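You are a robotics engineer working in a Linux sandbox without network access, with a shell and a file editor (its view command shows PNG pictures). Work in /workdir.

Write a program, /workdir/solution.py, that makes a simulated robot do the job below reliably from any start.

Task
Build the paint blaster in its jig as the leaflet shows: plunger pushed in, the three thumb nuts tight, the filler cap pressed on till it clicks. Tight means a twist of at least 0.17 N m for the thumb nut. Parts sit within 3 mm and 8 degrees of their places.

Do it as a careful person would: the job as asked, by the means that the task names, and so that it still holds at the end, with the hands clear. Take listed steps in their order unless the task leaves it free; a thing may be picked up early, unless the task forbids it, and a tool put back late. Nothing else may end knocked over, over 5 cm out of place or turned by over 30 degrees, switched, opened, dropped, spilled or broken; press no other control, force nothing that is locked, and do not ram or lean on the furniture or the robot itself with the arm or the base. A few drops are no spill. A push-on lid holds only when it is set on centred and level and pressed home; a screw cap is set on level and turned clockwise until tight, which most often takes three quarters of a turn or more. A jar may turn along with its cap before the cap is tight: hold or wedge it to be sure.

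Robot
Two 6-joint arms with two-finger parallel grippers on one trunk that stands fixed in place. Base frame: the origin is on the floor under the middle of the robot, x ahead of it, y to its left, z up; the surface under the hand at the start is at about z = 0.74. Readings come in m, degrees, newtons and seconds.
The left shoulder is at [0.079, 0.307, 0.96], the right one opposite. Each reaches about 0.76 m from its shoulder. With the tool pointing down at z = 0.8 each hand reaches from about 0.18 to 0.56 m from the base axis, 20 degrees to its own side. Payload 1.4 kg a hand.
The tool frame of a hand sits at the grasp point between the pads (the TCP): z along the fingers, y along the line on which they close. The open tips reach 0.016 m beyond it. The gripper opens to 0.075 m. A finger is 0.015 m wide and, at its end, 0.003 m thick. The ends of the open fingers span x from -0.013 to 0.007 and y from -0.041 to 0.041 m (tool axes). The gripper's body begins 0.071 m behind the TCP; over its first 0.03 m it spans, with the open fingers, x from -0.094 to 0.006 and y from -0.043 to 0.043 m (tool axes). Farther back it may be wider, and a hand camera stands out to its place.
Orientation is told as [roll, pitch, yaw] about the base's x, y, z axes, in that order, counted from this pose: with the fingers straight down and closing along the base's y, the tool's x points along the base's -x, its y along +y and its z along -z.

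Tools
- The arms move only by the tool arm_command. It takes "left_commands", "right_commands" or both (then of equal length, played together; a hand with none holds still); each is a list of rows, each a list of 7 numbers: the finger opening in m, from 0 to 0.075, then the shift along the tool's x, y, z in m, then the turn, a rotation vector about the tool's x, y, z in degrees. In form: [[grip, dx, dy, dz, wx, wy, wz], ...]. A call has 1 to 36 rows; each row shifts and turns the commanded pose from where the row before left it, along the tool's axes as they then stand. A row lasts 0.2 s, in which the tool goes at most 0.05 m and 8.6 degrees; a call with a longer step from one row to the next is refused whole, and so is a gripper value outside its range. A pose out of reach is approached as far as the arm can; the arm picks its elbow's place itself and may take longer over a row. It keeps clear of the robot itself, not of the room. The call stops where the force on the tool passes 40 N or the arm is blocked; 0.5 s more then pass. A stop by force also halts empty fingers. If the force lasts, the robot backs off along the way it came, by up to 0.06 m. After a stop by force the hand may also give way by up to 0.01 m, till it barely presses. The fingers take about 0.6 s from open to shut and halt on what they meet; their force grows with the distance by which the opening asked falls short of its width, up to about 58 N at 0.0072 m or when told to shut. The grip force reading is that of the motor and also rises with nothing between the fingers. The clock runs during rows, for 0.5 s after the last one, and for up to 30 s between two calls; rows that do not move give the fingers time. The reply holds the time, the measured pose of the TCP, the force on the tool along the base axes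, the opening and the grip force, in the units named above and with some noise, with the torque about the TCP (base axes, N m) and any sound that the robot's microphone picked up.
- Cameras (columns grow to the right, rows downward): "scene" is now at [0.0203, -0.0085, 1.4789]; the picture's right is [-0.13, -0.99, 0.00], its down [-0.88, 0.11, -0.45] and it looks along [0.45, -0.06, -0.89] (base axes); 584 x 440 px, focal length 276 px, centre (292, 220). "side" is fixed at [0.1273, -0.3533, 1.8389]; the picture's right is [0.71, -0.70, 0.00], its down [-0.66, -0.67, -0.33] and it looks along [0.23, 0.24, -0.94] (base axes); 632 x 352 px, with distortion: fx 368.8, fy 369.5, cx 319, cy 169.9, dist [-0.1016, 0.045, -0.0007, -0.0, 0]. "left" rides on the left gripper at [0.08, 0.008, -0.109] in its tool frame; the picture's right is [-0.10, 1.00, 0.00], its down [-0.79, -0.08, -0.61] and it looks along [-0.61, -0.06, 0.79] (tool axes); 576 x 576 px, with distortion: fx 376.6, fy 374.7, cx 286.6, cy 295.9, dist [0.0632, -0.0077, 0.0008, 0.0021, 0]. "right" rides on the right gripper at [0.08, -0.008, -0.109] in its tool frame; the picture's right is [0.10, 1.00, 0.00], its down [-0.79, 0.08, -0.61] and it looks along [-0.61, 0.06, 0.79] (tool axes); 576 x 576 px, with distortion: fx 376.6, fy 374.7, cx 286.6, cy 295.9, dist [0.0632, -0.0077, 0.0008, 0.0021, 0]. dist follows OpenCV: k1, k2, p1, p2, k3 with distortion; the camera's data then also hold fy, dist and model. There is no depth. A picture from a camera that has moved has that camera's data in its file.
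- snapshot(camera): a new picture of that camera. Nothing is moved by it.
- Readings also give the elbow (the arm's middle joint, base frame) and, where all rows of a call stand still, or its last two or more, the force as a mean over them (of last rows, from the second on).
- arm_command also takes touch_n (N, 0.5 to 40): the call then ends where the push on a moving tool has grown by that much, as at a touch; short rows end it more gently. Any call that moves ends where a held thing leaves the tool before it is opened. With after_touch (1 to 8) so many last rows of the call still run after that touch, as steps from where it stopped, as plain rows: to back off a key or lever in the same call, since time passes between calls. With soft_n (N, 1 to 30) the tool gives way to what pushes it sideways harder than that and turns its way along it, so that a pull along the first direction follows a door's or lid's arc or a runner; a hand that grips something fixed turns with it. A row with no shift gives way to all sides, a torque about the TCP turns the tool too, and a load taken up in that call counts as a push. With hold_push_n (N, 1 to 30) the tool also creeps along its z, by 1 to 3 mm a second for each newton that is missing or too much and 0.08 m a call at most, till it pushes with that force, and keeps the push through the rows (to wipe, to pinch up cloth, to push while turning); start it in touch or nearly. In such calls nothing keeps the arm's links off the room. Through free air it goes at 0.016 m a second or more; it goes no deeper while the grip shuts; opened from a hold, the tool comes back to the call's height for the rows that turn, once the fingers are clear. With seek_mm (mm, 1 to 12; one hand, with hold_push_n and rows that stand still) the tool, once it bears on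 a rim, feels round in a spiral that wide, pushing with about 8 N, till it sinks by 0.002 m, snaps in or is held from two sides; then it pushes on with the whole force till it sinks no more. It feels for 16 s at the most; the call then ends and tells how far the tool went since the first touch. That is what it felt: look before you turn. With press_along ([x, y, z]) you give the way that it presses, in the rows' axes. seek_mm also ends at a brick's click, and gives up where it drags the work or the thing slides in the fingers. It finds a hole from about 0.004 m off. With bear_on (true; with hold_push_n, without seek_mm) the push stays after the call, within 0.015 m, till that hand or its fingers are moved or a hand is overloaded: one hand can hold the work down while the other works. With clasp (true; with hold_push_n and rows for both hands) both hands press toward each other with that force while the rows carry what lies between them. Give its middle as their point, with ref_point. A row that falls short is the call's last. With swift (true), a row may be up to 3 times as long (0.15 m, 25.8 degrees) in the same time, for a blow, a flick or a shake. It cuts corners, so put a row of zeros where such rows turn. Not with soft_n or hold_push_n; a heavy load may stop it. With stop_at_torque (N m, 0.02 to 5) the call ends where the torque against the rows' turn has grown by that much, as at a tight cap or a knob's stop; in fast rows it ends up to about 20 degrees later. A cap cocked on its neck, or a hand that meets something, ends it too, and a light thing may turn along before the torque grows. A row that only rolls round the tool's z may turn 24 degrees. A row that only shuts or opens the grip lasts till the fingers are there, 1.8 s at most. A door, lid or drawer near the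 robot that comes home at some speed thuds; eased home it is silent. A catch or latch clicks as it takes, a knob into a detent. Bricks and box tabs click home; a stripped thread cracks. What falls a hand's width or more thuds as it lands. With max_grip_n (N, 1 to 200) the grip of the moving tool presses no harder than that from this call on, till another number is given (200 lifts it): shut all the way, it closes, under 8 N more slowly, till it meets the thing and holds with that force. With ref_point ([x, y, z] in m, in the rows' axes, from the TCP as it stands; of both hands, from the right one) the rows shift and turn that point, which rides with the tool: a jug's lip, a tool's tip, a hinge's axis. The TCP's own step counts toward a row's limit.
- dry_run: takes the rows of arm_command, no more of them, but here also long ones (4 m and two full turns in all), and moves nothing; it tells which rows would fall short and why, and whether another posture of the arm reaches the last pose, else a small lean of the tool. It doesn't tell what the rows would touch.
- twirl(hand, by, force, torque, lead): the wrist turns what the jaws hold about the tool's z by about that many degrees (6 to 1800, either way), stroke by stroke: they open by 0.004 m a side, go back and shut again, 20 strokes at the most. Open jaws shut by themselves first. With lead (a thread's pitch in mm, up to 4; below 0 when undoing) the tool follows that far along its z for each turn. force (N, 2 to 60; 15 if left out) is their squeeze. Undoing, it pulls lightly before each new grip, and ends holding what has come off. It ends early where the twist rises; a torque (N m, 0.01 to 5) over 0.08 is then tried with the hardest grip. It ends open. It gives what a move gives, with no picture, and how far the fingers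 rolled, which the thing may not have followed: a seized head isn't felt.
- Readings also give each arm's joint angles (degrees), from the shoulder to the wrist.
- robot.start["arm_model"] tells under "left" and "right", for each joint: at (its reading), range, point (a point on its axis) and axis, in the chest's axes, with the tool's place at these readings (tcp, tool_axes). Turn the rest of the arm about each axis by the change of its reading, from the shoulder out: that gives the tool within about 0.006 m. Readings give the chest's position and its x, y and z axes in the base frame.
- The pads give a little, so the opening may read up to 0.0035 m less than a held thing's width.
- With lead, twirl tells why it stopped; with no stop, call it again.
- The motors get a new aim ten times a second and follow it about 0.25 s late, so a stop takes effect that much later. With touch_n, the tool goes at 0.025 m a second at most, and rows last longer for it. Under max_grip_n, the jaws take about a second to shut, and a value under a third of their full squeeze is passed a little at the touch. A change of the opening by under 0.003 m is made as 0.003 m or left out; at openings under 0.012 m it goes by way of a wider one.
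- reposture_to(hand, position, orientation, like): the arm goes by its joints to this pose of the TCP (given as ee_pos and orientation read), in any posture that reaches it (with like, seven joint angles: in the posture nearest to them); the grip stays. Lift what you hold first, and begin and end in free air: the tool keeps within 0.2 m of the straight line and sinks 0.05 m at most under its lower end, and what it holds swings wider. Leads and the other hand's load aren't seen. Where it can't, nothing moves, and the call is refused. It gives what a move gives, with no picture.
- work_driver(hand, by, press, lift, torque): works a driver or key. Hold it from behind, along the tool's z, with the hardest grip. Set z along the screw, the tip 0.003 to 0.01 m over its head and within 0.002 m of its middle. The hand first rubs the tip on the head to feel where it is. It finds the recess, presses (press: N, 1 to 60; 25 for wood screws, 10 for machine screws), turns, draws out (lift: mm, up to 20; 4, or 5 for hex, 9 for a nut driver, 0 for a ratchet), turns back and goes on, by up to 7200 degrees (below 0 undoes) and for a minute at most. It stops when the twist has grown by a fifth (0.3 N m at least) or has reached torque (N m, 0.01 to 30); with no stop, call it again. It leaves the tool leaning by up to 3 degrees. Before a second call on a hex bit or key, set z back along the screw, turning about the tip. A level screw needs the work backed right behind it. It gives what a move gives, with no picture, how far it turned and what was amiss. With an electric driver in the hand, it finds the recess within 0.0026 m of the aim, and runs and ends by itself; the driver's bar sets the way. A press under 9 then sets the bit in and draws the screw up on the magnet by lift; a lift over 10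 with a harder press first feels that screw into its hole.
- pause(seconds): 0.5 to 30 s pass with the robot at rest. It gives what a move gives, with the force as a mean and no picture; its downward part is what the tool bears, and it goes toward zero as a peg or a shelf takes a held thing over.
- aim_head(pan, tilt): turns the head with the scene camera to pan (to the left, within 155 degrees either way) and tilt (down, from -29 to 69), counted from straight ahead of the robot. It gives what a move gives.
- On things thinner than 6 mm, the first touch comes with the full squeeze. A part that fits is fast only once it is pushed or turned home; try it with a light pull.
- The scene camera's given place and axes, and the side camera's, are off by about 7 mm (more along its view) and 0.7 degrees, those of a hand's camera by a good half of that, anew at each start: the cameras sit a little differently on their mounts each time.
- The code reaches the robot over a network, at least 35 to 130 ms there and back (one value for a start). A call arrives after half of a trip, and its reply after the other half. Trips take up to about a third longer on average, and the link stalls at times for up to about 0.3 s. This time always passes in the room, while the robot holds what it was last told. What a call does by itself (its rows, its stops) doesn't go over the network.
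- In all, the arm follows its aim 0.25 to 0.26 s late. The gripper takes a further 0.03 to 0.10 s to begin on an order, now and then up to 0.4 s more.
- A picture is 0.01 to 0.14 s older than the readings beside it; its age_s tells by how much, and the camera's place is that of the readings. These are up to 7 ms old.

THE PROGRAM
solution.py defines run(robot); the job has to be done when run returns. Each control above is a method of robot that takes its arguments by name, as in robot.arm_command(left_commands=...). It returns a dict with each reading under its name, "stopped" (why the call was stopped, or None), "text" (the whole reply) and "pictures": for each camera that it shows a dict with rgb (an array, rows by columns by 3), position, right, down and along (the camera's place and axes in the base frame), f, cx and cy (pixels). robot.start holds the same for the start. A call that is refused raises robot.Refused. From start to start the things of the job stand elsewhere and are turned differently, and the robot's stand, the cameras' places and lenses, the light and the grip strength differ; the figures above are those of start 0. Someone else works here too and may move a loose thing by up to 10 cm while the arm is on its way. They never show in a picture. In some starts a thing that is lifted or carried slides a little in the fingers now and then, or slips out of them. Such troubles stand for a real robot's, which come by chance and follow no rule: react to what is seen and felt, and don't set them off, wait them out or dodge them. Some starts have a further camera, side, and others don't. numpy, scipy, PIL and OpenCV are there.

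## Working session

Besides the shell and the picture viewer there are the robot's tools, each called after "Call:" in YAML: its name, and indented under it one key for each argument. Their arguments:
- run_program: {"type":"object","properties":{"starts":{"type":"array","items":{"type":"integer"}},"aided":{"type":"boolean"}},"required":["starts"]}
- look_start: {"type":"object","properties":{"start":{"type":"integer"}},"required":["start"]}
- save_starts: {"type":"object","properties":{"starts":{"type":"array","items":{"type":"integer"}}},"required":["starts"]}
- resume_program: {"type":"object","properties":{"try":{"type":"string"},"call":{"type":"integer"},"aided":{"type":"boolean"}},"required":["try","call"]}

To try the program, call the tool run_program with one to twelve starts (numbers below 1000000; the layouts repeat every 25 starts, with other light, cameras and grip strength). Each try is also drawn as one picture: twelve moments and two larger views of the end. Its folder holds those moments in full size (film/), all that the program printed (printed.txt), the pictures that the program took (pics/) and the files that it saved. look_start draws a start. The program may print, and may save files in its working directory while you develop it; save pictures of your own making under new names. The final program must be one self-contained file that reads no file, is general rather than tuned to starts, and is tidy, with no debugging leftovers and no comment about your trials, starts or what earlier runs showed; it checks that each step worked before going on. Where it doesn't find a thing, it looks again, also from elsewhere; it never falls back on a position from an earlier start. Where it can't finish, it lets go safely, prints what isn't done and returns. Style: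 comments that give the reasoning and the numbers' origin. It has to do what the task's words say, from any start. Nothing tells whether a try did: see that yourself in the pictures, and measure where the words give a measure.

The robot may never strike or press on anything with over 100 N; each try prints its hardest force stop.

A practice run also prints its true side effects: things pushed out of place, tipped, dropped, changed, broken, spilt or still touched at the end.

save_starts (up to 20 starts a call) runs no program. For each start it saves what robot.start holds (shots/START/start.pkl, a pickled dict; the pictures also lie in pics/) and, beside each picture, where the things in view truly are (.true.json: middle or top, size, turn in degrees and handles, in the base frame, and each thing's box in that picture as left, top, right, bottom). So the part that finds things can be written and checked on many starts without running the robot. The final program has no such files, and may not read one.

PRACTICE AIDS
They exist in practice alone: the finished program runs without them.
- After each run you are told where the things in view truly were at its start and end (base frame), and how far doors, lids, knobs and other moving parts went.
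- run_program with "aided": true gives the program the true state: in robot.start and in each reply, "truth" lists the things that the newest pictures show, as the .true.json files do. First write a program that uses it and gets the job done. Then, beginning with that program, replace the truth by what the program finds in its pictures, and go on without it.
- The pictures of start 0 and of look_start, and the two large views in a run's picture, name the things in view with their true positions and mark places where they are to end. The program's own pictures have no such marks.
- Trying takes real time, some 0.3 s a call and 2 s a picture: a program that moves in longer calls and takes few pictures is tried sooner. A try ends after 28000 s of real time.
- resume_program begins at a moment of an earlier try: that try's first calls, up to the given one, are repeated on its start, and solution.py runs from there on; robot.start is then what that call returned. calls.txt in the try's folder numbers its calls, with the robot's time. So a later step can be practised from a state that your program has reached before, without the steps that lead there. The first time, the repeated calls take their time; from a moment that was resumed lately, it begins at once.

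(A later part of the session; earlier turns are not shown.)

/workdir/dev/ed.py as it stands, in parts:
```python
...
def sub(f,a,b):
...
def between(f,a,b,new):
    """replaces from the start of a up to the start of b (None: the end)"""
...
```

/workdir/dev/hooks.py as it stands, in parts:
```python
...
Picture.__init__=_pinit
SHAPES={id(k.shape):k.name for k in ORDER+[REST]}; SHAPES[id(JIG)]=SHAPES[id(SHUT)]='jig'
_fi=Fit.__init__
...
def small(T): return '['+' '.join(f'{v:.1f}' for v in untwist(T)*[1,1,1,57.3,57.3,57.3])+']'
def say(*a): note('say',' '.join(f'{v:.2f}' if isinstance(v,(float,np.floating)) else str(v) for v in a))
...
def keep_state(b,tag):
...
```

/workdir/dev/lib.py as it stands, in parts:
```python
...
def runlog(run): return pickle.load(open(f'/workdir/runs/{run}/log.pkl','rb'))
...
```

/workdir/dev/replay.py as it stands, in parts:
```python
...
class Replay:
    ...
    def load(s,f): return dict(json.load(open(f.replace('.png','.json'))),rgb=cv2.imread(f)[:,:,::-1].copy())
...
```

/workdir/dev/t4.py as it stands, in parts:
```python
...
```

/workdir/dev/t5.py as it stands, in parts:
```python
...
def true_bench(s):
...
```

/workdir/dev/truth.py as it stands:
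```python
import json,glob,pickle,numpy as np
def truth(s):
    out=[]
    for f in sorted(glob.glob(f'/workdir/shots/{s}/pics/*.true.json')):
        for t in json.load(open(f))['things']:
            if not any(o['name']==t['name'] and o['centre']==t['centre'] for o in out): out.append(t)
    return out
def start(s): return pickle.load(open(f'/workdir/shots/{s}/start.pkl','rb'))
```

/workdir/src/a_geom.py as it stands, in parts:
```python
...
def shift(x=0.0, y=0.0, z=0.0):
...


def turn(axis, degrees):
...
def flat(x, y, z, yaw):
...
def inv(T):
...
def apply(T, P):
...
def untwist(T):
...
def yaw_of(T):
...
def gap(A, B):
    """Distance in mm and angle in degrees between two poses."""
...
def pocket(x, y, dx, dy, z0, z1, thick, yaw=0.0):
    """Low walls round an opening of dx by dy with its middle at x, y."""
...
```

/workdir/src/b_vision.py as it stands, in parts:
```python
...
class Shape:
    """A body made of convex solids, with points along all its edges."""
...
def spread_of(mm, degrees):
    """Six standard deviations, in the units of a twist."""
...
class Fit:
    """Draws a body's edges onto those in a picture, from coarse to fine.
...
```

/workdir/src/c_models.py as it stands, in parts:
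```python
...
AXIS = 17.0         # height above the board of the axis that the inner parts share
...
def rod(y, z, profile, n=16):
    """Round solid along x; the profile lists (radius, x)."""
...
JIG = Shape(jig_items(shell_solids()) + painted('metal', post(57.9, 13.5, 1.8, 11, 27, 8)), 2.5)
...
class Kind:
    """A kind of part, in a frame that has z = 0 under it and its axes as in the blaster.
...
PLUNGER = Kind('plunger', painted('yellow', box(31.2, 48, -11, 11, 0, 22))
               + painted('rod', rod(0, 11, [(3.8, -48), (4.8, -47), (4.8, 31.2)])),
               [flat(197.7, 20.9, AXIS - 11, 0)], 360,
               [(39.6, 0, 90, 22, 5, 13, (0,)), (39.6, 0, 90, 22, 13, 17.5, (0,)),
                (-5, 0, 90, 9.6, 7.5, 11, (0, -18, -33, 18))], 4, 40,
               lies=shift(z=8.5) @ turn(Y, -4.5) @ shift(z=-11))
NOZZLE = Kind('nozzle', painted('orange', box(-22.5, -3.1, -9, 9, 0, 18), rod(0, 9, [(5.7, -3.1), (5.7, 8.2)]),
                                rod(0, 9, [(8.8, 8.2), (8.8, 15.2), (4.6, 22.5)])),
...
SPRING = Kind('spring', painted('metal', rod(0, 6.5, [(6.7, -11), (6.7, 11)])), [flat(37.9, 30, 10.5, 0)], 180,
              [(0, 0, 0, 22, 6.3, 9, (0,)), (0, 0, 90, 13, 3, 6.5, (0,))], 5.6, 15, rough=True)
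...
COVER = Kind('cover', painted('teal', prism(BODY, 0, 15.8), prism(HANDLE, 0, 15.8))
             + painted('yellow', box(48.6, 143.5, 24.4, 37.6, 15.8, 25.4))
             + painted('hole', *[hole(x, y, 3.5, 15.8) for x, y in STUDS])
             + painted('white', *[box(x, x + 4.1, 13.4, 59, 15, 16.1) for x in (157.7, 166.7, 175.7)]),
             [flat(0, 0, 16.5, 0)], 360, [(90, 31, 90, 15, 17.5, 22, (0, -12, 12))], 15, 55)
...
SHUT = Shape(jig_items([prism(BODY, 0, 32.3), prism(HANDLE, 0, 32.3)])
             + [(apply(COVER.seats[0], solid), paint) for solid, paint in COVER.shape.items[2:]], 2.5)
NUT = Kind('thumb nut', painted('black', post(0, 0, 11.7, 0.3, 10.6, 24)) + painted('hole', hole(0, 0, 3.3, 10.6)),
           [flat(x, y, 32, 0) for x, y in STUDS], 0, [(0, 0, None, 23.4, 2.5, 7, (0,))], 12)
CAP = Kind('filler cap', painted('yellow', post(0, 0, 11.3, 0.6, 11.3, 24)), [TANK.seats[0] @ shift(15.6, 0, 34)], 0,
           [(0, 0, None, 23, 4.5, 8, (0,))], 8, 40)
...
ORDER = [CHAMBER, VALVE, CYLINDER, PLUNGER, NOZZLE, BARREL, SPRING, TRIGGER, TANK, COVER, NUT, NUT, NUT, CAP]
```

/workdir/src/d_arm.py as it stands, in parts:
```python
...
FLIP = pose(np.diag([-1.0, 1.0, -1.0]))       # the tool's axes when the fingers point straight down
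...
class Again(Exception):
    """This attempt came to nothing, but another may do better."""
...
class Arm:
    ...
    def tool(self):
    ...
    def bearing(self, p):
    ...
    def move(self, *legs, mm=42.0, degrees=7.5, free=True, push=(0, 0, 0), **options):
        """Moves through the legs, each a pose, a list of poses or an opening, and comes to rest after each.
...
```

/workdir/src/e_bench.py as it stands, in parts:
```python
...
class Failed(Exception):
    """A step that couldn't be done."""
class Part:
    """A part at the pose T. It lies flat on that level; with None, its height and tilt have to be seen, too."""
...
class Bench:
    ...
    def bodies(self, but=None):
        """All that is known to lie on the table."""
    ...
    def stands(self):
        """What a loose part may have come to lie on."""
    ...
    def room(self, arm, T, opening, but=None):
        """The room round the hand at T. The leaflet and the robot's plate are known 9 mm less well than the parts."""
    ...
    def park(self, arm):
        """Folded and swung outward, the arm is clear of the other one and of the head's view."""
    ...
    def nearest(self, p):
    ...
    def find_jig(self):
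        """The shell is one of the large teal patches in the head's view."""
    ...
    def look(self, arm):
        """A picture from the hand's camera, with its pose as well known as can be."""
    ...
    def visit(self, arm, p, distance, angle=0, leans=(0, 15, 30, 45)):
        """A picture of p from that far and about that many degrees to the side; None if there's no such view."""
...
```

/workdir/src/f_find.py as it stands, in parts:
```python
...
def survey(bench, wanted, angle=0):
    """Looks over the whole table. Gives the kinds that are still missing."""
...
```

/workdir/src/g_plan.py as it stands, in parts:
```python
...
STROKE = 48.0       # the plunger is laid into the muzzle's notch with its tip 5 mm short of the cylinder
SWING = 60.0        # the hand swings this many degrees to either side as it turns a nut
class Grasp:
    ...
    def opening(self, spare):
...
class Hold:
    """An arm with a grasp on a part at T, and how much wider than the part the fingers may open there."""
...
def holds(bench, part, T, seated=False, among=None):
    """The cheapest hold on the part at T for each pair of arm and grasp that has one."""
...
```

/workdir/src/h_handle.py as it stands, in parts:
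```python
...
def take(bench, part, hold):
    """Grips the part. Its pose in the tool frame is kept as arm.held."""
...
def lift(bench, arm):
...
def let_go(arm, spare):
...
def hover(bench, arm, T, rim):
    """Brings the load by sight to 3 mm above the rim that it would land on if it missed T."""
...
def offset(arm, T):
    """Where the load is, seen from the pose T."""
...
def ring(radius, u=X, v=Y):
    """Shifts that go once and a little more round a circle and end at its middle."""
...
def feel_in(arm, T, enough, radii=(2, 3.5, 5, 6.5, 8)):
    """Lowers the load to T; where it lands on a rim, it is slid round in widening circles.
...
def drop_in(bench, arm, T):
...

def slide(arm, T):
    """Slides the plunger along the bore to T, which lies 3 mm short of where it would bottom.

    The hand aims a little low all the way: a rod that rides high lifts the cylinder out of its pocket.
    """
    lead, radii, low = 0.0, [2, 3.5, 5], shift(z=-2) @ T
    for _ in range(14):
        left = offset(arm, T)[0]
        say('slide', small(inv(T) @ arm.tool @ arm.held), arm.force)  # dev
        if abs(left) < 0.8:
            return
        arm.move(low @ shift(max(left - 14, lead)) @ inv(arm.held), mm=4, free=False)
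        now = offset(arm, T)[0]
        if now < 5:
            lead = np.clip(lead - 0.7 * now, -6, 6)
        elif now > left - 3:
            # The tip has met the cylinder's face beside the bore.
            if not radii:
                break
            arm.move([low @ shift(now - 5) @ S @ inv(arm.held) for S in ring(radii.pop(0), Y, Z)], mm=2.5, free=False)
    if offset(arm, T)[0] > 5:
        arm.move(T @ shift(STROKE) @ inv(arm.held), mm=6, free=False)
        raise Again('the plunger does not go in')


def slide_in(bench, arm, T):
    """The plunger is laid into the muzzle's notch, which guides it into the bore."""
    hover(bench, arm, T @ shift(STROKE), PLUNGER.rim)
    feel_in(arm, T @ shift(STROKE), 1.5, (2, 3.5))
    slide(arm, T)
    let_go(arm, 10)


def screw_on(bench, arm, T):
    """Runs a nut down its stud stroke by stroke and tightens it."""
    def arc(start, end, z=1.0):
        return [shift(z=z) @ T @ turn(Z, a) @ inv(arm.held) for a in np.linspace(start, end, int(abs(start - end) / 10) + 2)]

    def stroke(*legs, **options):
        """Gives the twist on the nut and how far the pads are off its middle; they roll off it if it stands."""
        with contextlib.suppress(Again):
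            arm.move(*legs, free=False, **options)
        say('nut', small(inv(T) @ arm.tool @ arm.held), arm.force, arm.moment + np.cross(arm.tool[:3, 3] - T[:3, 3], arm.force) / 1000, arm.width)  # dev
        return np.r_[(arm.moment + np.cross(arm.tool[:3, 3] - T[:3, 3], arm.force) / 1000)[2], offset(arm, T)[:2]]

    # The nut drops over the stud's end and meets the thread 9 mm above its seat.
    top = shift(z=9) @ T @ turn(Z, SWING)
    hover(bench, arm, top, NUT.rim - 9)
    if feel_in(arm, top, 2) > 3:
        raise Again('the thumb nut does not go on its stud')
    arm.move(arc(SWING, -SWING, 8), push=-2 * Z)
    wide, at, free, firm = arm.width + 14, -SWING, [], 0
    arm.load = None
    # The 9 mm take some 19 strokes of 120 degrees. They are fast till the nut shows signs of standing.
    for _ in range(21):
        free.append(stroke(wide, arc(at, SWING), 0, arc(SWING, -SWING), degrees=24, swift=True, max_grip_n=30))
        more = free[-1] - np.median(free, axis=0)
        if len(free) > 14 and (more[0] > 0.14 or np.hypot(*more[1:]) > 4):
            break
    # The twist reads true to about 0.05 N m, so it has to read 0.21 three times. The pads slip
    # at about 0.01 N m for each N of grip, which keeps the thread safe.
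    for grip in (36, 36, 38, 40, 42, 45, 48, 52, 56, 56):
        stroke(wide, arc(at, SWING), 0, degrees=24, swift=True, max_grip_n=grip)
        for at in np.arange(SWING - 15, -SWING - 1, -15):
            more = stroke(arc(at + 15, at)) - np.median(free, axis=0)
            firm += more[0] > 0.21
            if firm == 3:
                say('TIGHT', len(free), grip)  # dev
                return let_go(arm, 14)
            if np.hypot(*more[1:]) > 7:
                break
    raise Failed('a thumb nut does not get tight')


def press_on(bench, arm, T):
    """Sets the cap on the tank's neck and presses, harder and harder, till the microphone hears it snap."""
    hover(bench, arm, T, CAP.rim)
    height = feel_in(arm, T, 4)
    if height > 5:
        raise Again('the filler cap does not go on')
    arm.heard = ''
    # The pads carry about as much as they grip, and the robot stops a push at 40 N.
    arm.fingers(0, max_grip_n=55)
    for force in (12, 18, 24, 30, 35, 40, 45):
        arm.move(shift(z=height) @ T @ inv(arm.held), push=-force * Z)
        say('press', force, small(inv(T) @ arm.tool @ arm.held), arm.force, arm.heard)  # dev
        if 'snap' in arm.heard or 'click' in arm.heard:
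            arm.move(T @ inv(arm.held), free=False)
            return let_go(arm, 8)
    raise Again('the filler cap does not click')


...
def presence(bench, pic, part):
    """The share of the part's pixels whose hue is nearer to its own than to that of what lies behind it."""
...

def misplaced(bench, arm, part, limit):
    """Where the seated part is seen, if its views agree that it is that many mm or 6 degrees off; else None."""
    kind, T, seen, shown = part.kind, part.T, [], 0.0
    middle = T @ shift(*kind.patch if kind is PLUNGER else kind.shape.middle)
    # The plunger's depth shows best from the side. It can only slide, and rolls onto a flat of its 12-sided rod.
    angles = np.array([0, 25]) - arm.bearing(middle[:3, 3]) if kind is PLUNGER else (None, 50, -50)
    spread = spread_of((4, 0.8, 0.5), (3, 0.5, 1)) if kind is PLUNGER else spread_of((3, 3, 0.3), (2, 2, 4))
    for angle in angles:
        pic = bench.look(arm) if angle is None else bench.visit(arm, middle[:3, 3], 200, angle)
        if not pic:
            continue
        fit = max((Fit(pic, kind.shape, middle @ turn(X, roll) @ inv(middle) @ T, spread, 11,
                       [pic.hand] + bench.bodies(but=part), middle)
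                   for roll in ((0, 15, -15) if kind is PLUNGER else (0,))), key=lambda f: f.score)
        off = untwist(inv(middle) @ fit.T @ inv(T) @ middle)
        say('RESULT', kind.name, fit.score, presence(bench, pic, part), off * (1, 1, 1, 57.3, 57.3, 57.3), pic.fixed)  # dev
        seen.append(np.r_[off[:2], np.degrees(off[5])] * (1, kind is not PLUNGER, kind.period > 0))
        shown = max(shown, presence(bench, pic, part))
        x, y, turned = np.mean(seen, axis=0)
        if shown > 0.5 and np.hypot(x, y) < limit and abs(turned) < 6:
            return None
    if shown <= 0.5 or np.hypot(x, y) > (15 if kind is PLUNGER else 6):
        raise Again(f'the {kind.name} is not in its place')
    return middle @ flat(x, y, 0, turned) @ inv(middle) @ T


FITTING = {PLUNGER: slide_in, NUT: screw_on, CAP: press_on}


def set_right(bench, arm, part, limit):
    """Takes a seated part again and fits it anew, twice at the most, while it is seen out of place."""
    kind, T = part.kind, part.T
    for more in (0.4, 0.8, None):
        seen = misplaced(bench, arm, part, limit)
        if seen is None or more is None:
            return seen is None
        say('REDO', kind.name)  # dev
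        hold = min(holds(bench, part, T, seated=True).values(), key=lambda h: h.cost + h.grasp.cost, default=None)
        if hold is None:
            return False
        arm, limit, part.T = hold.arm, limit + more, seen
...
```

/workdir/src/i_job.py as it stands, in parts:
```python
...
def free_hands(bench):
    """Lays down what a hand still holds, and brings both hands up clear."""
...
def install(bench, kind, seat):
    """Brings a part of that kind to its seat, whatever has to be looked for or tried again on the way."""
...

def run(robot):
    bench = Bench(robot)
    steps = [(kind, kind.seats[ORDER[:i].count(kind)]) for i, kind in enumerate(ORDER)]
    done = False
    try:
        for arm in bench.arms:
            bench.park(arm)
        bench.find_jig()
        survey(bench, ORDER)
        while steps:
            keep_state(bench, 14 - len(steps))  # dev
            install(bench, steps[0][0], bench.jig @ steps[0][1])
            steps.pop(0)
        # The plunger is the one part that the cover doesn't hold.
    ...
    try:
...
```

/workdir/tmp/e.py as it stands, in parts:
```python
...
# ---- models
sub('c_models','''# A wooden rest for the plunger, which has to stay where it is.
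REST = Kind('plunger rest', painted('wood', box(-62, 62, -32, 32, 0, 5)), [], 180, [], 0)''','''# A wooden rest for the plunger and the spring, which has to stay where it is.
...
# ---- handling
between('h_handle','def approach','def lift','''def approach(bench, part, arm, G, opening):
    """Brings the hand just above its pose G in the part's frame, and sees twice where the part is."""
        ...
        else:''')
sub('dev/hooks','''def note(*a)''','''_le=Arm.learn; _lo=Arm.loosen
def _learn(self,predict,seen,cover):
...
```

```bash
cd /workdir/dev; ./R <<'E'
from lib import *
import re
for run in sorted(glob.glob('/workdir/runs/02[56]*')):
    run=run.split('/')[-1]; o=[]; fr=[]
    for l in runlog(run):
        if l[0]=='call': C=l
        if l[2]=='say' and l[3].startswith('nut '):
            v=np.array([float(x) for x in re.findall(r'-?\d+\.?\d*(?:e-?\d+)?',l[3])])
            a=np.radians(v[5]); al=v[0]*np.cos(a)+v[1]*np.sin(a)
            h='l' if 'left_commands' in C[3] else 'r'
            if C[3].get('swift') and C[3].get('max_grip_n')<33 and not o: fr.append(al)
            else: o.append(('|' if C[3].get('swift') else '')+f'{al:.0f}:{v[11]*100:.0f}')
        if l[2]=='say' and l[3].startswith('TIGHT'):
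            print(run[-3:],h,f'free {np.median(fr):.1f} last {fr[-1]:.0f}',' '.join(o)[:170]); o=[]; fr=[]
E
```

```text
100 r free 0.3 last -4 |5:1 4:-2 |5:5 4:4 |4:3 3:6 |4:3 4:-1 |3:-2 4:10 |3:4 5:-1 |3:4 3:1 |4:-2 4:9 |4:8 4:2 |3:-1 4:4 |1:2 3:6 2:1 2:4 2:-4 2:0 1:7 2:1 2:6 |-3:7 -2:43 -2:21
100 r free 1.0 last 1 |-0:4 -1:15 -2:10 -1:9 -2:12 -0:14 -2:24 -0:5 -1:29
100 r free -1.7 last -6 |-1:7 -1:22 -3:11 |-1:8 -1:17 -3:17 |-0:-2 -0:23 -2:27 -6:22 |-0:-7 -1:23 -3:31 -6:22 |-1:-2 -0:21 -2:59
101 r free 1.2 last -2 |5:3 5:4 |5:2 4:0 |5:6 6:5 |5:6 7:14 |8:13 7:29 |6:10 6:45
101 r free 2.6 last 4 |3:2 3:-1 |0:2 1:3 2:2 1:-5 -0:5 1:5 1:-3 1:6 2:2 |1:1 2:-1 1:4 0:0 1:-2 1:2 2:2 1:6 2:1 |3:2 3:1 |-2:1 -1:2 -1:0 -1:5 -1:-3 -3:7 -1:11 -1:10 0:7 |4:-7 5:5 |1:-1 2:2 1:9 
101 r free 2.0 last 1 |1:-1 5:19 |1:-1 1:33 -3:13 -3:21 -3:24
114 l free -2.4 last -2 |-3:3 -5:31 |-1:-1 -1:30
114 r free 0.2 last 1 |3:-3 1:18 0:27 2:32 2:39
114 l free 0.5 last 0 |-2:3 -1:34 -1:14 0:20 2:34
124 l free -1.5 last -4 |0:3 -1:3 -1:1 0:7 -0:1 -0:-2 -1:0 -1:1 -1:3 |-1:-1 0:4 0:7 -1:-1 0:5 -0:4 -0:0 0:-2 1:6 |-1:4 -2:20 1:7 3:36 |0:-1 2:26
124 r free -1.5 last -1 |-1:11 -1:29 1:1 2:21 0:5 -0:22 0:-5 -2:25
124 r free -2.4 last -3 |-1:2 -0:7 -1:0 -2:9 -1:-1 -2:2 -1:-4 -1:-1 -2:2 |-2:-4 -1:1 -2:8 -2:-4 -2:1 -2:0 -3:-3 |-1:3 -0:7 -1:0 -2:5 -2:-3 -1:-2 -3:-3 |-0:1 -1:3 -2:2 -2:-1 -3:-1 -4:3 |-1:-7 1:2
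106 l free 2.2 last 2 |0:-2 1:33 -1:32 2:30
106 r free 1.5 last 20 |3:-2 2:33 2:37 -1:19 0:51
106 r free -3.2 last -23 |-3:-2 -2:35 -0:16 -0:39 -1:45
109 r free 0.8 last 17 |-0:2 -0:17 1:43 -1:18 -1:42 -3:27
109 r free 0.3 last -4 |-1:2 -1:5 -1:3 -1:7 -1:8 -2:9 -3:6 -3:5 -2:5 |7:-1 6:20 7:16 |7:5 9:14 |6:-8 9:11 |7:5 10:5 |9:-8 11:11 |10:-11 11:19 |7:1 10:14 |9:0 10:19 |6:-6 6:18 6:26 5:35 6:39
109 r free -1.2 last 19 |-3:3 0:8 1:33 2:13 2:15 3:16 2:40 1:5 0:28
110 l free 0.8 last -8 |2:3 3:17 3:46 -1:37 -1:41
110 r free 2.0 last 15 |2:0 1:43 -1:49 -1:25 -1:26 -1:35
110 l free 1.0 last 22 |-0:-3 0:50 -1:28 2:54
116 l free 2.5 last 14 |3:-7 4:9 4:16 5:18 5:18 7:15 14:0 |-0:5 0:16 3:-2 2:24 3:18 0:14 -0:20 -1:5 -5:28 |-2:0 0:12 2:20 1:14 3:28 4:34
116 r free -2.0 last -2 |-6:4 -4:10 -2:36 -5:22 -5:26
117 l free 3.1 last 22 |3:1 5:27 8:21 |3:-4 5:30 8:6 |1:-0 3:41
117 r free 2.3 last 2 |5:2 9:5 |4:7 7:12 |7:1 9:9 |4:2 7:14 |4:4 7:7 |4:-0 7:15 |5:5 6:30 |7:3 6:27 |5:-7 4:42
117 l free 1.1 last 3 |-0:4 1:21 2:-1 3:24 6:13 |-0:3 3:20 6:10 |1:-3 3:32 5:18 |1:-5 3:17 6:16 |2:9 3:31
```

```bash
cd /workdir/dev; ./R <<'E'
from ed import *
sub('c_models','[flat(197.7, 20.9, AXIS - 11, 0)]','[flat(197.5, 20.9, AXIS - 11, 0)]')
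sub('c_models','NOZZLE = Kind(','KNOB = Shape(PLUNGER.shape.items[:1], 1)\nNOZZLE = Kind(')
between('h_handle','def slide(arm, T):','def screw_on(','''def slide(arm, T):
    """Slides the plunger along the bore to T, 3.5 mm short of where it would bottom. Gives the way that is left.

    The hand aims a little low all the way: a rod that rides high lifts the cylinder out of its pocket.
    """
    lead, radii, low = 0.0, [2, 3.5, 5], shift(z=-2) @ T
    with contextlib.suppress(Again):
        for _ in range(14):
            left = offset(arm, T)[0]
            say('slide', small(inv(T) @ arm.tool @ arm.held), arm.force)  # dev
            if abs(left) < 0.8:
                break
            arm.move(low @ shift(max(left - 14, lead)) @ inv(arm.held), mm=4, free=False)
            now = offset(arm, T)[0]
            if now < 5:
                lead = np.clip(lead - 0.7 * now, -6, 6)
            elif now > left - 3:
                # The tip has met the cylinder's face beside the bore.
                if not radii:
                    break
                path = [low @ shift(now - 5) @ S @ inv(arm.held) for S in ring(radii.pop(0), Y, Z)]
                arm.move(path, mm=2.5, free=False)
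    arm.load.T, arm.load.seated = T @ shift(offset(arm, T)[0]), True
    return offset(arm, T)[0]


def slide_in(bench, arm, T):
    """The plunger is laid into the muzzle's notch, which guides it into the bore."""
    plunger = arm.load
    hover(bench, arm, T @ shift(STROKE), PLUNGER.rim)
    feel_in(arm, T @ shift(STROKE), 1.5, (2, 3.5))
    if slide(arm, T) > 5 and arm.holding:
        plunger.seated = False
        arm.move(T @ shift(STROKE) @ inv(arm.held), mm=6, free=False)
        raise Again('the plunger does not go in')
    let_go(arm, 10)
    trim(bench, plunger)


''')
between('h_handle','def screw_on(','def press_on(','''def screw_on(bench, arm, T):
    """Runs a nut down its stud stroke by stroke and tightens it."""
    def arc(start, end, z=1.0):
        angles = np.linspace(start, end, int(abs(start - end) / 10) + 2)
        return [shift(z=z) @ T @ turn(Z, a) @ inv(arm.held) for a in angles]

    def stroke(*legs, **options):
        """Gives the twist on the nut and how far the pads are off its middle; they roll off it if it stands."""
        with contextlib.suppress(Again):
            arm.move(*legs, free=False, **options)
        say('nut', small(inv(T) @ arm.tool @ arm.held), arm.force, arm.moment + np.cross(arm.tool[:3, 3] - T[:3, 3], arm.force) / 1000, arm.width)  # dev
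        moment = arm.moment + np.cross(arm.tool[:3, 3] - T[:3, 3], arm.force) / 1000
        return np.r_[moment[2], offset(arm, T)[:2]]

    # The nut drops over the stud's end and meets the thread 9 mm above its seat.
    top = shift(z=9) @ T @ turn(Z, SWING)
    hover(bench, arm, top, NUT.rim - 9)
    if feel_in(arm, top, 2) > 3:
        raise Again('the thumb nut does not go on its stud')
    arm.move(arc(SWING, -SWING, 8), push=-2 * Z)
    width, at, free, firm = arm.width, -SWING, [], 0
    arm.load = None
    # The 9 mm take some 19 strokes of 120 degrees. They are fast till the nut shows signs of standing.
    for _ in range(21):
        free.append(stroke(width + 14, arc(at, SWING), 0, arc(SWING, -SWING), degrees=24, swift=True, max_grip_n=30))
        more = free[-1] - np.median(free, axis=0)
        if len(free) > 14 and (more[0] > 0.14 or np.hypot(*more[1:]) > 4):
            break
        if len(free) < 4 and arm.width < width / 2:
            raise Again('the thumb nut has come off its stud')
    # The twist reads true to about 0.05 N m, so it has to read 0.21 three times. The pads slip at
    # about 0.01 N m for each N of grip, which keeps the thread safe. They hold better on some
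    # turns of the knurl than on others, so each new grip begins at another angle.
    for k in range(24):
        start = SWING - 7.5 * (k % 4)
        stroke(width + 14, arc(at, start), 0, degrees=24, swift=True, max_grip_n=min(36 + 2 * k, 56))
        for at in np.arange(start - 15, -SWING - 1, -15):
            more = stroke(arc(at + 15, at)) - np.median(free, axis=0)
            firm += more[0] > 0.21 and arm.width > width / 2
            if firm == 3:
                say('TIGHT', len(free), k)  # dev
                return let_go(arm, 14)
            if np.hypot(*more[1:]) > 7:
                break
    raise Failed('a thumb nut does not get tight')


''')
between('h_handle','def misplaced(',None,'''def misplaced(bench, arm, part, limit):
    """Where the seated part is seen, if its views agree that it is that many mm or 6 degrees off; else None."""
    kind, T, seen, shown = part.kind, part.T, [], False
    middle = T @ shift(*kind.shape.middle)
    for angle in (0, 50, -50):
        pic = bench.visit(arm, middle[:3, 3], 200, angle) if angle else bench.look(arm)
        if not pic:
            continue
        fit = Fit(pic, kind.shape, T, spread_of((3, 3, 0.3), (2, 2, 4)), 11, [pic.hand] + bench.bodies(but=part), middle)
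        off = untwist(inv(middle) @ fit.T @ inv(T) @ middle)
        say('RESULT', kind.name, fit.score, presence(bench, pic, part), off * (1, 1, 1, 57.3, 57.3, 57.3), pic.fixed)  # dev
        seen.append([*off[:2], np.degrees(off[5])])
        x, y, turned = np.mean(seen, axis=0)
        # An empty pocket has much the same outline as its part, and scores up to 0.4.
        shown = shown or presence(bench, pic, part) > 0.5 or fit.score > 0.5
        if shown and np.hypot(x, y) < limit and abs(turned) < 6:
            return None
    if not shown or np.hypot(x, y) > 6:
        raise Again(f'the {kind.name} is not in its place')
    return middle @ flat(x, y, 0, turned) @ inv(middle) @ T


def handiest(bench, part, T):
    return min(holds(bench, part, T, seated=True).values(), key=lambda h: h.cost + h.grasp.cost, default=None)


def set_right(bench, arm, part):
    """Takes a seated part again and sets it in anew, twice at the most, while it is seen out of place."""
    # The spring's outline is vague by 3 mm.
    T, limit = part.T, 4.5 if part.kind is SPRING else 2.6
    for more in (0, 0.4, 1.2):
        seen = misplaced(bench, arm, part, limit + more)
        if seen is None or more > 1 or not (hold := handiest(bench, part, T)):
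            return seen is None
        say('REDO', part.kind.name)  # dev
        arm, part.T = hold.arm, seen
        take(bench, part, Hold(arm, hold.grasp, seen @ inv(T) @ hold.T, 9))
        lift(bench, arm)
        drop_in(bench, arm, hold.T)
        part.T, part.seated = T, True


def see_depth(bench, plunger):
    """Sees from the side how far the plunger has slid. It also rolls onto a flat of its 12-sided rod.

    Glare on the knob shifts its edges by a mm in one view, and the other way in a view 25 degrees round.
    """
    knob, seen = plunger.T @ shift(*PLUNGER.patch), []
    arm = bench.nearest(knob[:3, 3])
    for angle in np.array([0, 25, -25]) - arm.bearing(knob[:3, 3]):
        if len(seen) < 2 and (pic := bench.visit(arm, knob[:3, 3], 200, angle)):
            fit = Fit(pic, KNOB, plunger.T, spread_of((4, 0.5, 0.3), (8, 0.3, 0.5)), 16,
                      [pic.hand] + bench.bodies(but=plunger), knob)
            say('DEPTH', fit.score, apply(inv(bench.jig) @ fit.T, PLUNGER.patch)[0] - 39.6, pic.fixed)  # dev
            if fit.score > 0.2:
                seen.append(apply(inv(knob) @ fit.T, PLUNGER.patch)[0])
    if not seen:
        raise Again('the plunger is not to be seen in its place')
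    plunger.T = plunger.T @ shift(np.mean(seen))


def trim(bench, plunger, limit=1.5):
    """Slides the plunger to its seat again, thrice at the most, while it is seen that many mm off."""
    seat = bench.jig @ PLUNGER.seats[0]
    for more in (0, 0.3, 0.6, 1):
        see_depth(bench, plunger)
        right = gap(seat, plunger.T)[0] < limit + more
        if right or more == 1 or not (hold := handiest(bench, plunger, seat)):
            return right
        say('REDO plunger', hold.arm.name, hold.grasp.lean)  # dev
        with contextlib.suppress(Again):
            take(bench, plunger, Hold(hold.arm, hold.grasp, plunger.T, 10))
            slide(hold.arm, seat)
        let_go(hold.arm, max(hold.grasp.opening(8) - hold.arm.width, 3))


def set_in(bench, part, hold):
    """Fits the part that the hand holds, and checks it. Nut and cap tell by feel and sound."""
    special = {PLUNGER: slide_in, NUT: screw_on, CAP: press_on}.get(part.kind)
    part.level = None
    (special or drop_in)(bench, hold.arm, hold.T)
    if not part.seated:
        part.T, part.seated = hold.T, True
    if not special and not set_right(bench, hold.arm, part):
        print(f'The {part.kind.name} may not sit quite right.')
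    if part.kind is COVER:
        bench.landmark = SHUT
''')
between('i_job','def run(robot):',None,'''def mind_plunger(bench, limit):
    """The plunger runs free in its bore, and wanders by a mm or two as a nut is turned."""
    try:
        return trim(bench, next(p for p in bench.parts if p.kind is PLUNGER and p.seated), limit)
    except Again as why:
        print(f'plunger: {why}')
        return False


def run(robot):
    bench = Bench(robot)
    steps = [(kind, kind.seats[ORDER[:i].count(kind)]) for i, kind in enumerate(ORDER)]
    pushed_in = False
    try:
        for arm in bench.arms:
            bench.park(arm)
        bench.find_jig()
        survey(bench, ORDER)
        while steps:
            keep_state(bench, 14 - len(steps))  # dev
            kind, seat = steps[0]
            install(bench, kind, bench.jig @ seat)
            steps.pop(0)
            if kind in (COVER, NUT, CAP):
                pushed_in = mind_plunger(bench, 1.5 if steps else 2.0)
    except (Again, Failed, robot.Refused) as why:
        print(f'Stopped: {why}')
    try:
        free_hands(bench)
        for arm in bench.arms:
            bench.park(arm)
    except (Again, robot.Refused) as why:
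        print(f'The hands could not be drawn back: {why}')
    if steps:
        print('Not fitted: ' + ', '.join(kind.name for kind, _ in steps))
    else:
        print('The blaster is built.' if pushed_in else 'All parts are fitted, but the plunger is not at its depth.')
''')
sub('dev/hooks',"SHAPES[id(JIG)]=","SHAPES[id(KNOB)]='plunger'; SHAPES[id(JIG)]=")
E
./R <<'E'
from t5 import *
for s in range(25):
    b=true_bench(s); ps=[]
    for i,k in enumerate(ORDER):
        p=Part(k,b.jig@k.seats[ORDER[:i].count(k)],None); p.seated=True; ps.append(p)
    b.parts=ps; p=ps[3]; h=handiest(b,p,p.T)
    if h is None: print(s,None); continue
    G=h.T@h.grasp.T
    print(s,b.jig[:2,3].round(),h.arm.name,h.grasp.lean,round(h.cost,2),apply(inv(b.jig)@h.T,h.grasp.pivot[:3,3]).round(),round(yaw_of(G@FLIP)),b.room(h.arm,G,32,p),end=' | ' if s%2==0 else '\n')
E
```

```text
0 [430.  20.] right 0 0.0 [237.  21.  11.] -90 2 | 1 [380.  20.] right 0 0.0 [237.  21.  11.] -90 2
2 [480.  70.] right 0 0.06 [237.  21.  11.] -90 2 | 3 [480. 220.] right 20 0.46 [237.  21.  11.] 90 2
4 [430. 120.] right 20 0.45 [237.  21.  11.] 90 2 | 5 [380. 120.] right 20 0.45 [237.  21.  11.] 90 2
6 [430.  70.] right 0 0.13 [237.  21.  11.] -90 2 | 7 [430.  70.] right 0 0.13 [237.  21.  11.] -90 2
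8 [430. 120.] right 20 0.45 [237.  21.  11.] 90 2 | 9 [380.  20.] right 0 0.0 [237.  21.  11.] -90 2
10 [380. 170.] left 20 0.28 [237.  21.  11.] -90 2 | 11 [430. 120.] right 20 0.45 [237.  21.  11.] 90 2
12 [480. 220.] right 20 0.46 [237.  21.  11.] 90 2 | 13 [380. 170.] left 20 0.27 [237.  21.  11.] -90 2
14 [480. 120.] right 0 0.59 [237.  21.  11.] -90 2 | 15 [380. 120.] right 20 0.45 [237.  21.  11.] 90 2
16 [480.  70.] right 0 0.06 [237.  21.  11.] -90 2 | 17 [430. 170.] right 20 0.45 [237.  21.  11.] 90 2
18 [480.  70.] right 0 0.06 [237.  21.  11.] -90 2 | 19 [430. 220.] left 20 0.35 [237.  21.  11.] -90 2
20 [430. 220.] left 20 0.34 [237.  21.  11.] -90 2 | 21 [430. 170.] right 20 0.45 [237.  21.  11.] 90 2
22 [480. 220.] right 20 0.46 [237.  21.  11.] 90 2 | 23 [430.  70.] right 0 0.13 [237.  21.  11.] -90 2
24 [430.  70.] right 0 0.13 [237.  21.  11.] -90 2 | 
```

```bash
cd /workdir; ls; wc -l src/*; cat dev/build.py; ls runs 2>/dev/null | tail -20; free -m
```

```text
bak
dev
pics
runs
shots
solution.py
src
start0
tmp
   143 src/a_geom.py
   430 src/b_vision.py
   178 src/c_models.py
   240 src/d_arm.py
   230 src/e_bench.py
   183 src/f_find.py
   220 src/g_plan.py
   410 src/h_handle.py
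    90 src/i_job.py
  2124 total
"""build.py [final] | build.py x_file.py [run tag]  (the state kept under that tag in that run is embedded)"""
import glob,sys,re,pickle,base64
src=[open(f).read().rstrip('\n') for f in sorted(glob.glob('/workdir/src/*.py'))]
if sys.argv[1:]==['final']: src=[re.sub(r'(?m)^.*# dev\n?','',s).rstrip('\n') for s in src]
else:
    src+=[open('/workdir/dev/'+f).read() for f in ('hooks.py',sys.argv[1])]
    S={}
    for a in sys.argv[2:]:
        run,tag=a.split(':'); run=glob.glob(f'/workdir/runs/{run}*')[0]
        l=[l for l in pickle.load(open(f'{run}/log.pkl','rb')) if l[2]=='state' and str(l[3])==tag][0]
        print('resume',run.split('/')[-1],'call',l[1]); S[a]=(l[1],l[3],l[4])
    if S: src.append(f"STATE=_pk.loads(_b64.b64decode({base64.b64encode(pickle.dumps(S))!r}))")
open('/workdir/solution.py','w').write('\n\n\n'.join(src)+'\n')
021_start13
022_start13
023_start53
023_start58
025_start100
025_start101
025_start102
025_start107
025_start108
025_start112
025_start114
025_start124
026_start104
026_start106
026_start109
026_start110
026_start111
026_start115
026_start116
026_start117
               total        used        free      shared  buff/cache   available
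Mem:            3984         359        3415          13         438        3625
Swap:              0           0           0
```

```bash
cd /workdir; cat src/i_job.py
```

```text
# ---------------------------------------------------------------------------------------------
# The job.
# ---------------------------------------------------------------------------------------------
def free_hands(bench):
    """Lays down what a hand still holds, and brings both hands up clear."""
    for arm in bench.arms:
        if part := arm.load:
            part.T = arm.tool @ arm.held
        if arm.holding:
            arm.move(shift(z=40) @ arm.tool, free=False)
            part.T = arm.tool @ arm.held
            mine = {(arm, arm.grasp): Hold(arm, arm.grasp, part.T, 14)}
            if laying := staging(bench, part, mine, mine)[2]:
                lay_down(bench, part, laying)
        elif part:
            # What has slipped out lies somewhere below.
            part.T = shift(z=floor(part.middle[None], bench.stands)[0] - lowest([part.body])) @ part.T
        if arm.load or lowest([(hand_shape(round(arm.width)), arm.tool)]) < CRUISE - 5:
            let_go(arm, 10)


def install(bench, kind, seat):
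    """Brings a part of that kind to its seat, whatever has to be looked for or tried again on the way."""
    doubtful, trouble = None, False
    for _ in range(14):
        try:
            if trouble:
                free_hands(bench)
            if doubtful or not bench.loose(kind):
                locate(bench, kind, doubtful)
            doubtful, trouble = None, False
            seatings = holds(bench, bench.loose(kind)[0], seat, seated=True)
            if not seatings:
                raise Failed(f'no hand can set the {kind.name} in its place')
            (_, first, end), part = min(((plan(bench, p, seatings), p) for p in bench.loose(kind)), key=lambda v: v[0][0])
            doubtful = part
            if first is None:
                nudge(bench, part)
                continue
            say('PLAN', kind.name, first.arm.name, first.grasp.lean, first.grasp.width, end in seatings.values())  # dev
            take(bench, part, first)
            lift(bench, first.arm)
            if end in seatings.values():
                return set_in(bench, part, end)
            lay_down(bench, part, end)
            doubtful = None
        except Again as why:
            print(f'{kind.name}: {why}; trying again')
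            say('AGAIN', kind.name, why)  # dev
            doubtful, trouble = None if isinstance(why, Replan) else doubtful, True
    raise Failed(f'the {kind.name} could not be fitted')


def mind_plunger(bench, limit):
    """The plunger runs free in its bore, and wanders by a mm or two as a nut is turned."""
    try:
        return trim(bench, next(p for p in bench.parts if p.kind is PLUNGER and p.seated), limit)
    except Again as why:
        print(f'plunger: {why}')
        return False


def run(robot):
    bench = Bench(robot)
    steps = [(kind, kind.seats[ORDER[:i].count(kind)]) for i, kind in enumerate(ORDER)]
    pushed_in = False
    try:
        for arm in bench.arms:
            bench.park(arm)
        bench.find_jig()
        survey(bench, ORDER)
        while steps:
            keep_state(bench, 14 - len(steps))  # dev
            kind, seat = steps[0]
            install(bench, kind, bench.jig @ seat)
            steps.pop(0)
            if kind in (COVER, NUT, CAP):
                pushed_in = mind_plunger(bench, 1.5 if steps else 2.0)
    except (Again, Failed, robot.Refused) as why:
        print(f'Stopped: {why}')
    try:
        free_hands(bench)
        for arm in bench.arms:
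            bench.park(arm)
    except (Again, robot.Refused) as why:
        print(f'The hands could not be drawn back: {why}')
    if steps:
        print('Not fitted: ' + ', '.join(kind.name for kind, _ in steps))
    else:
        print('The blaster is built.' if pushed_in else 'All parts are fitted, but the plunger is not at its depth.')
```

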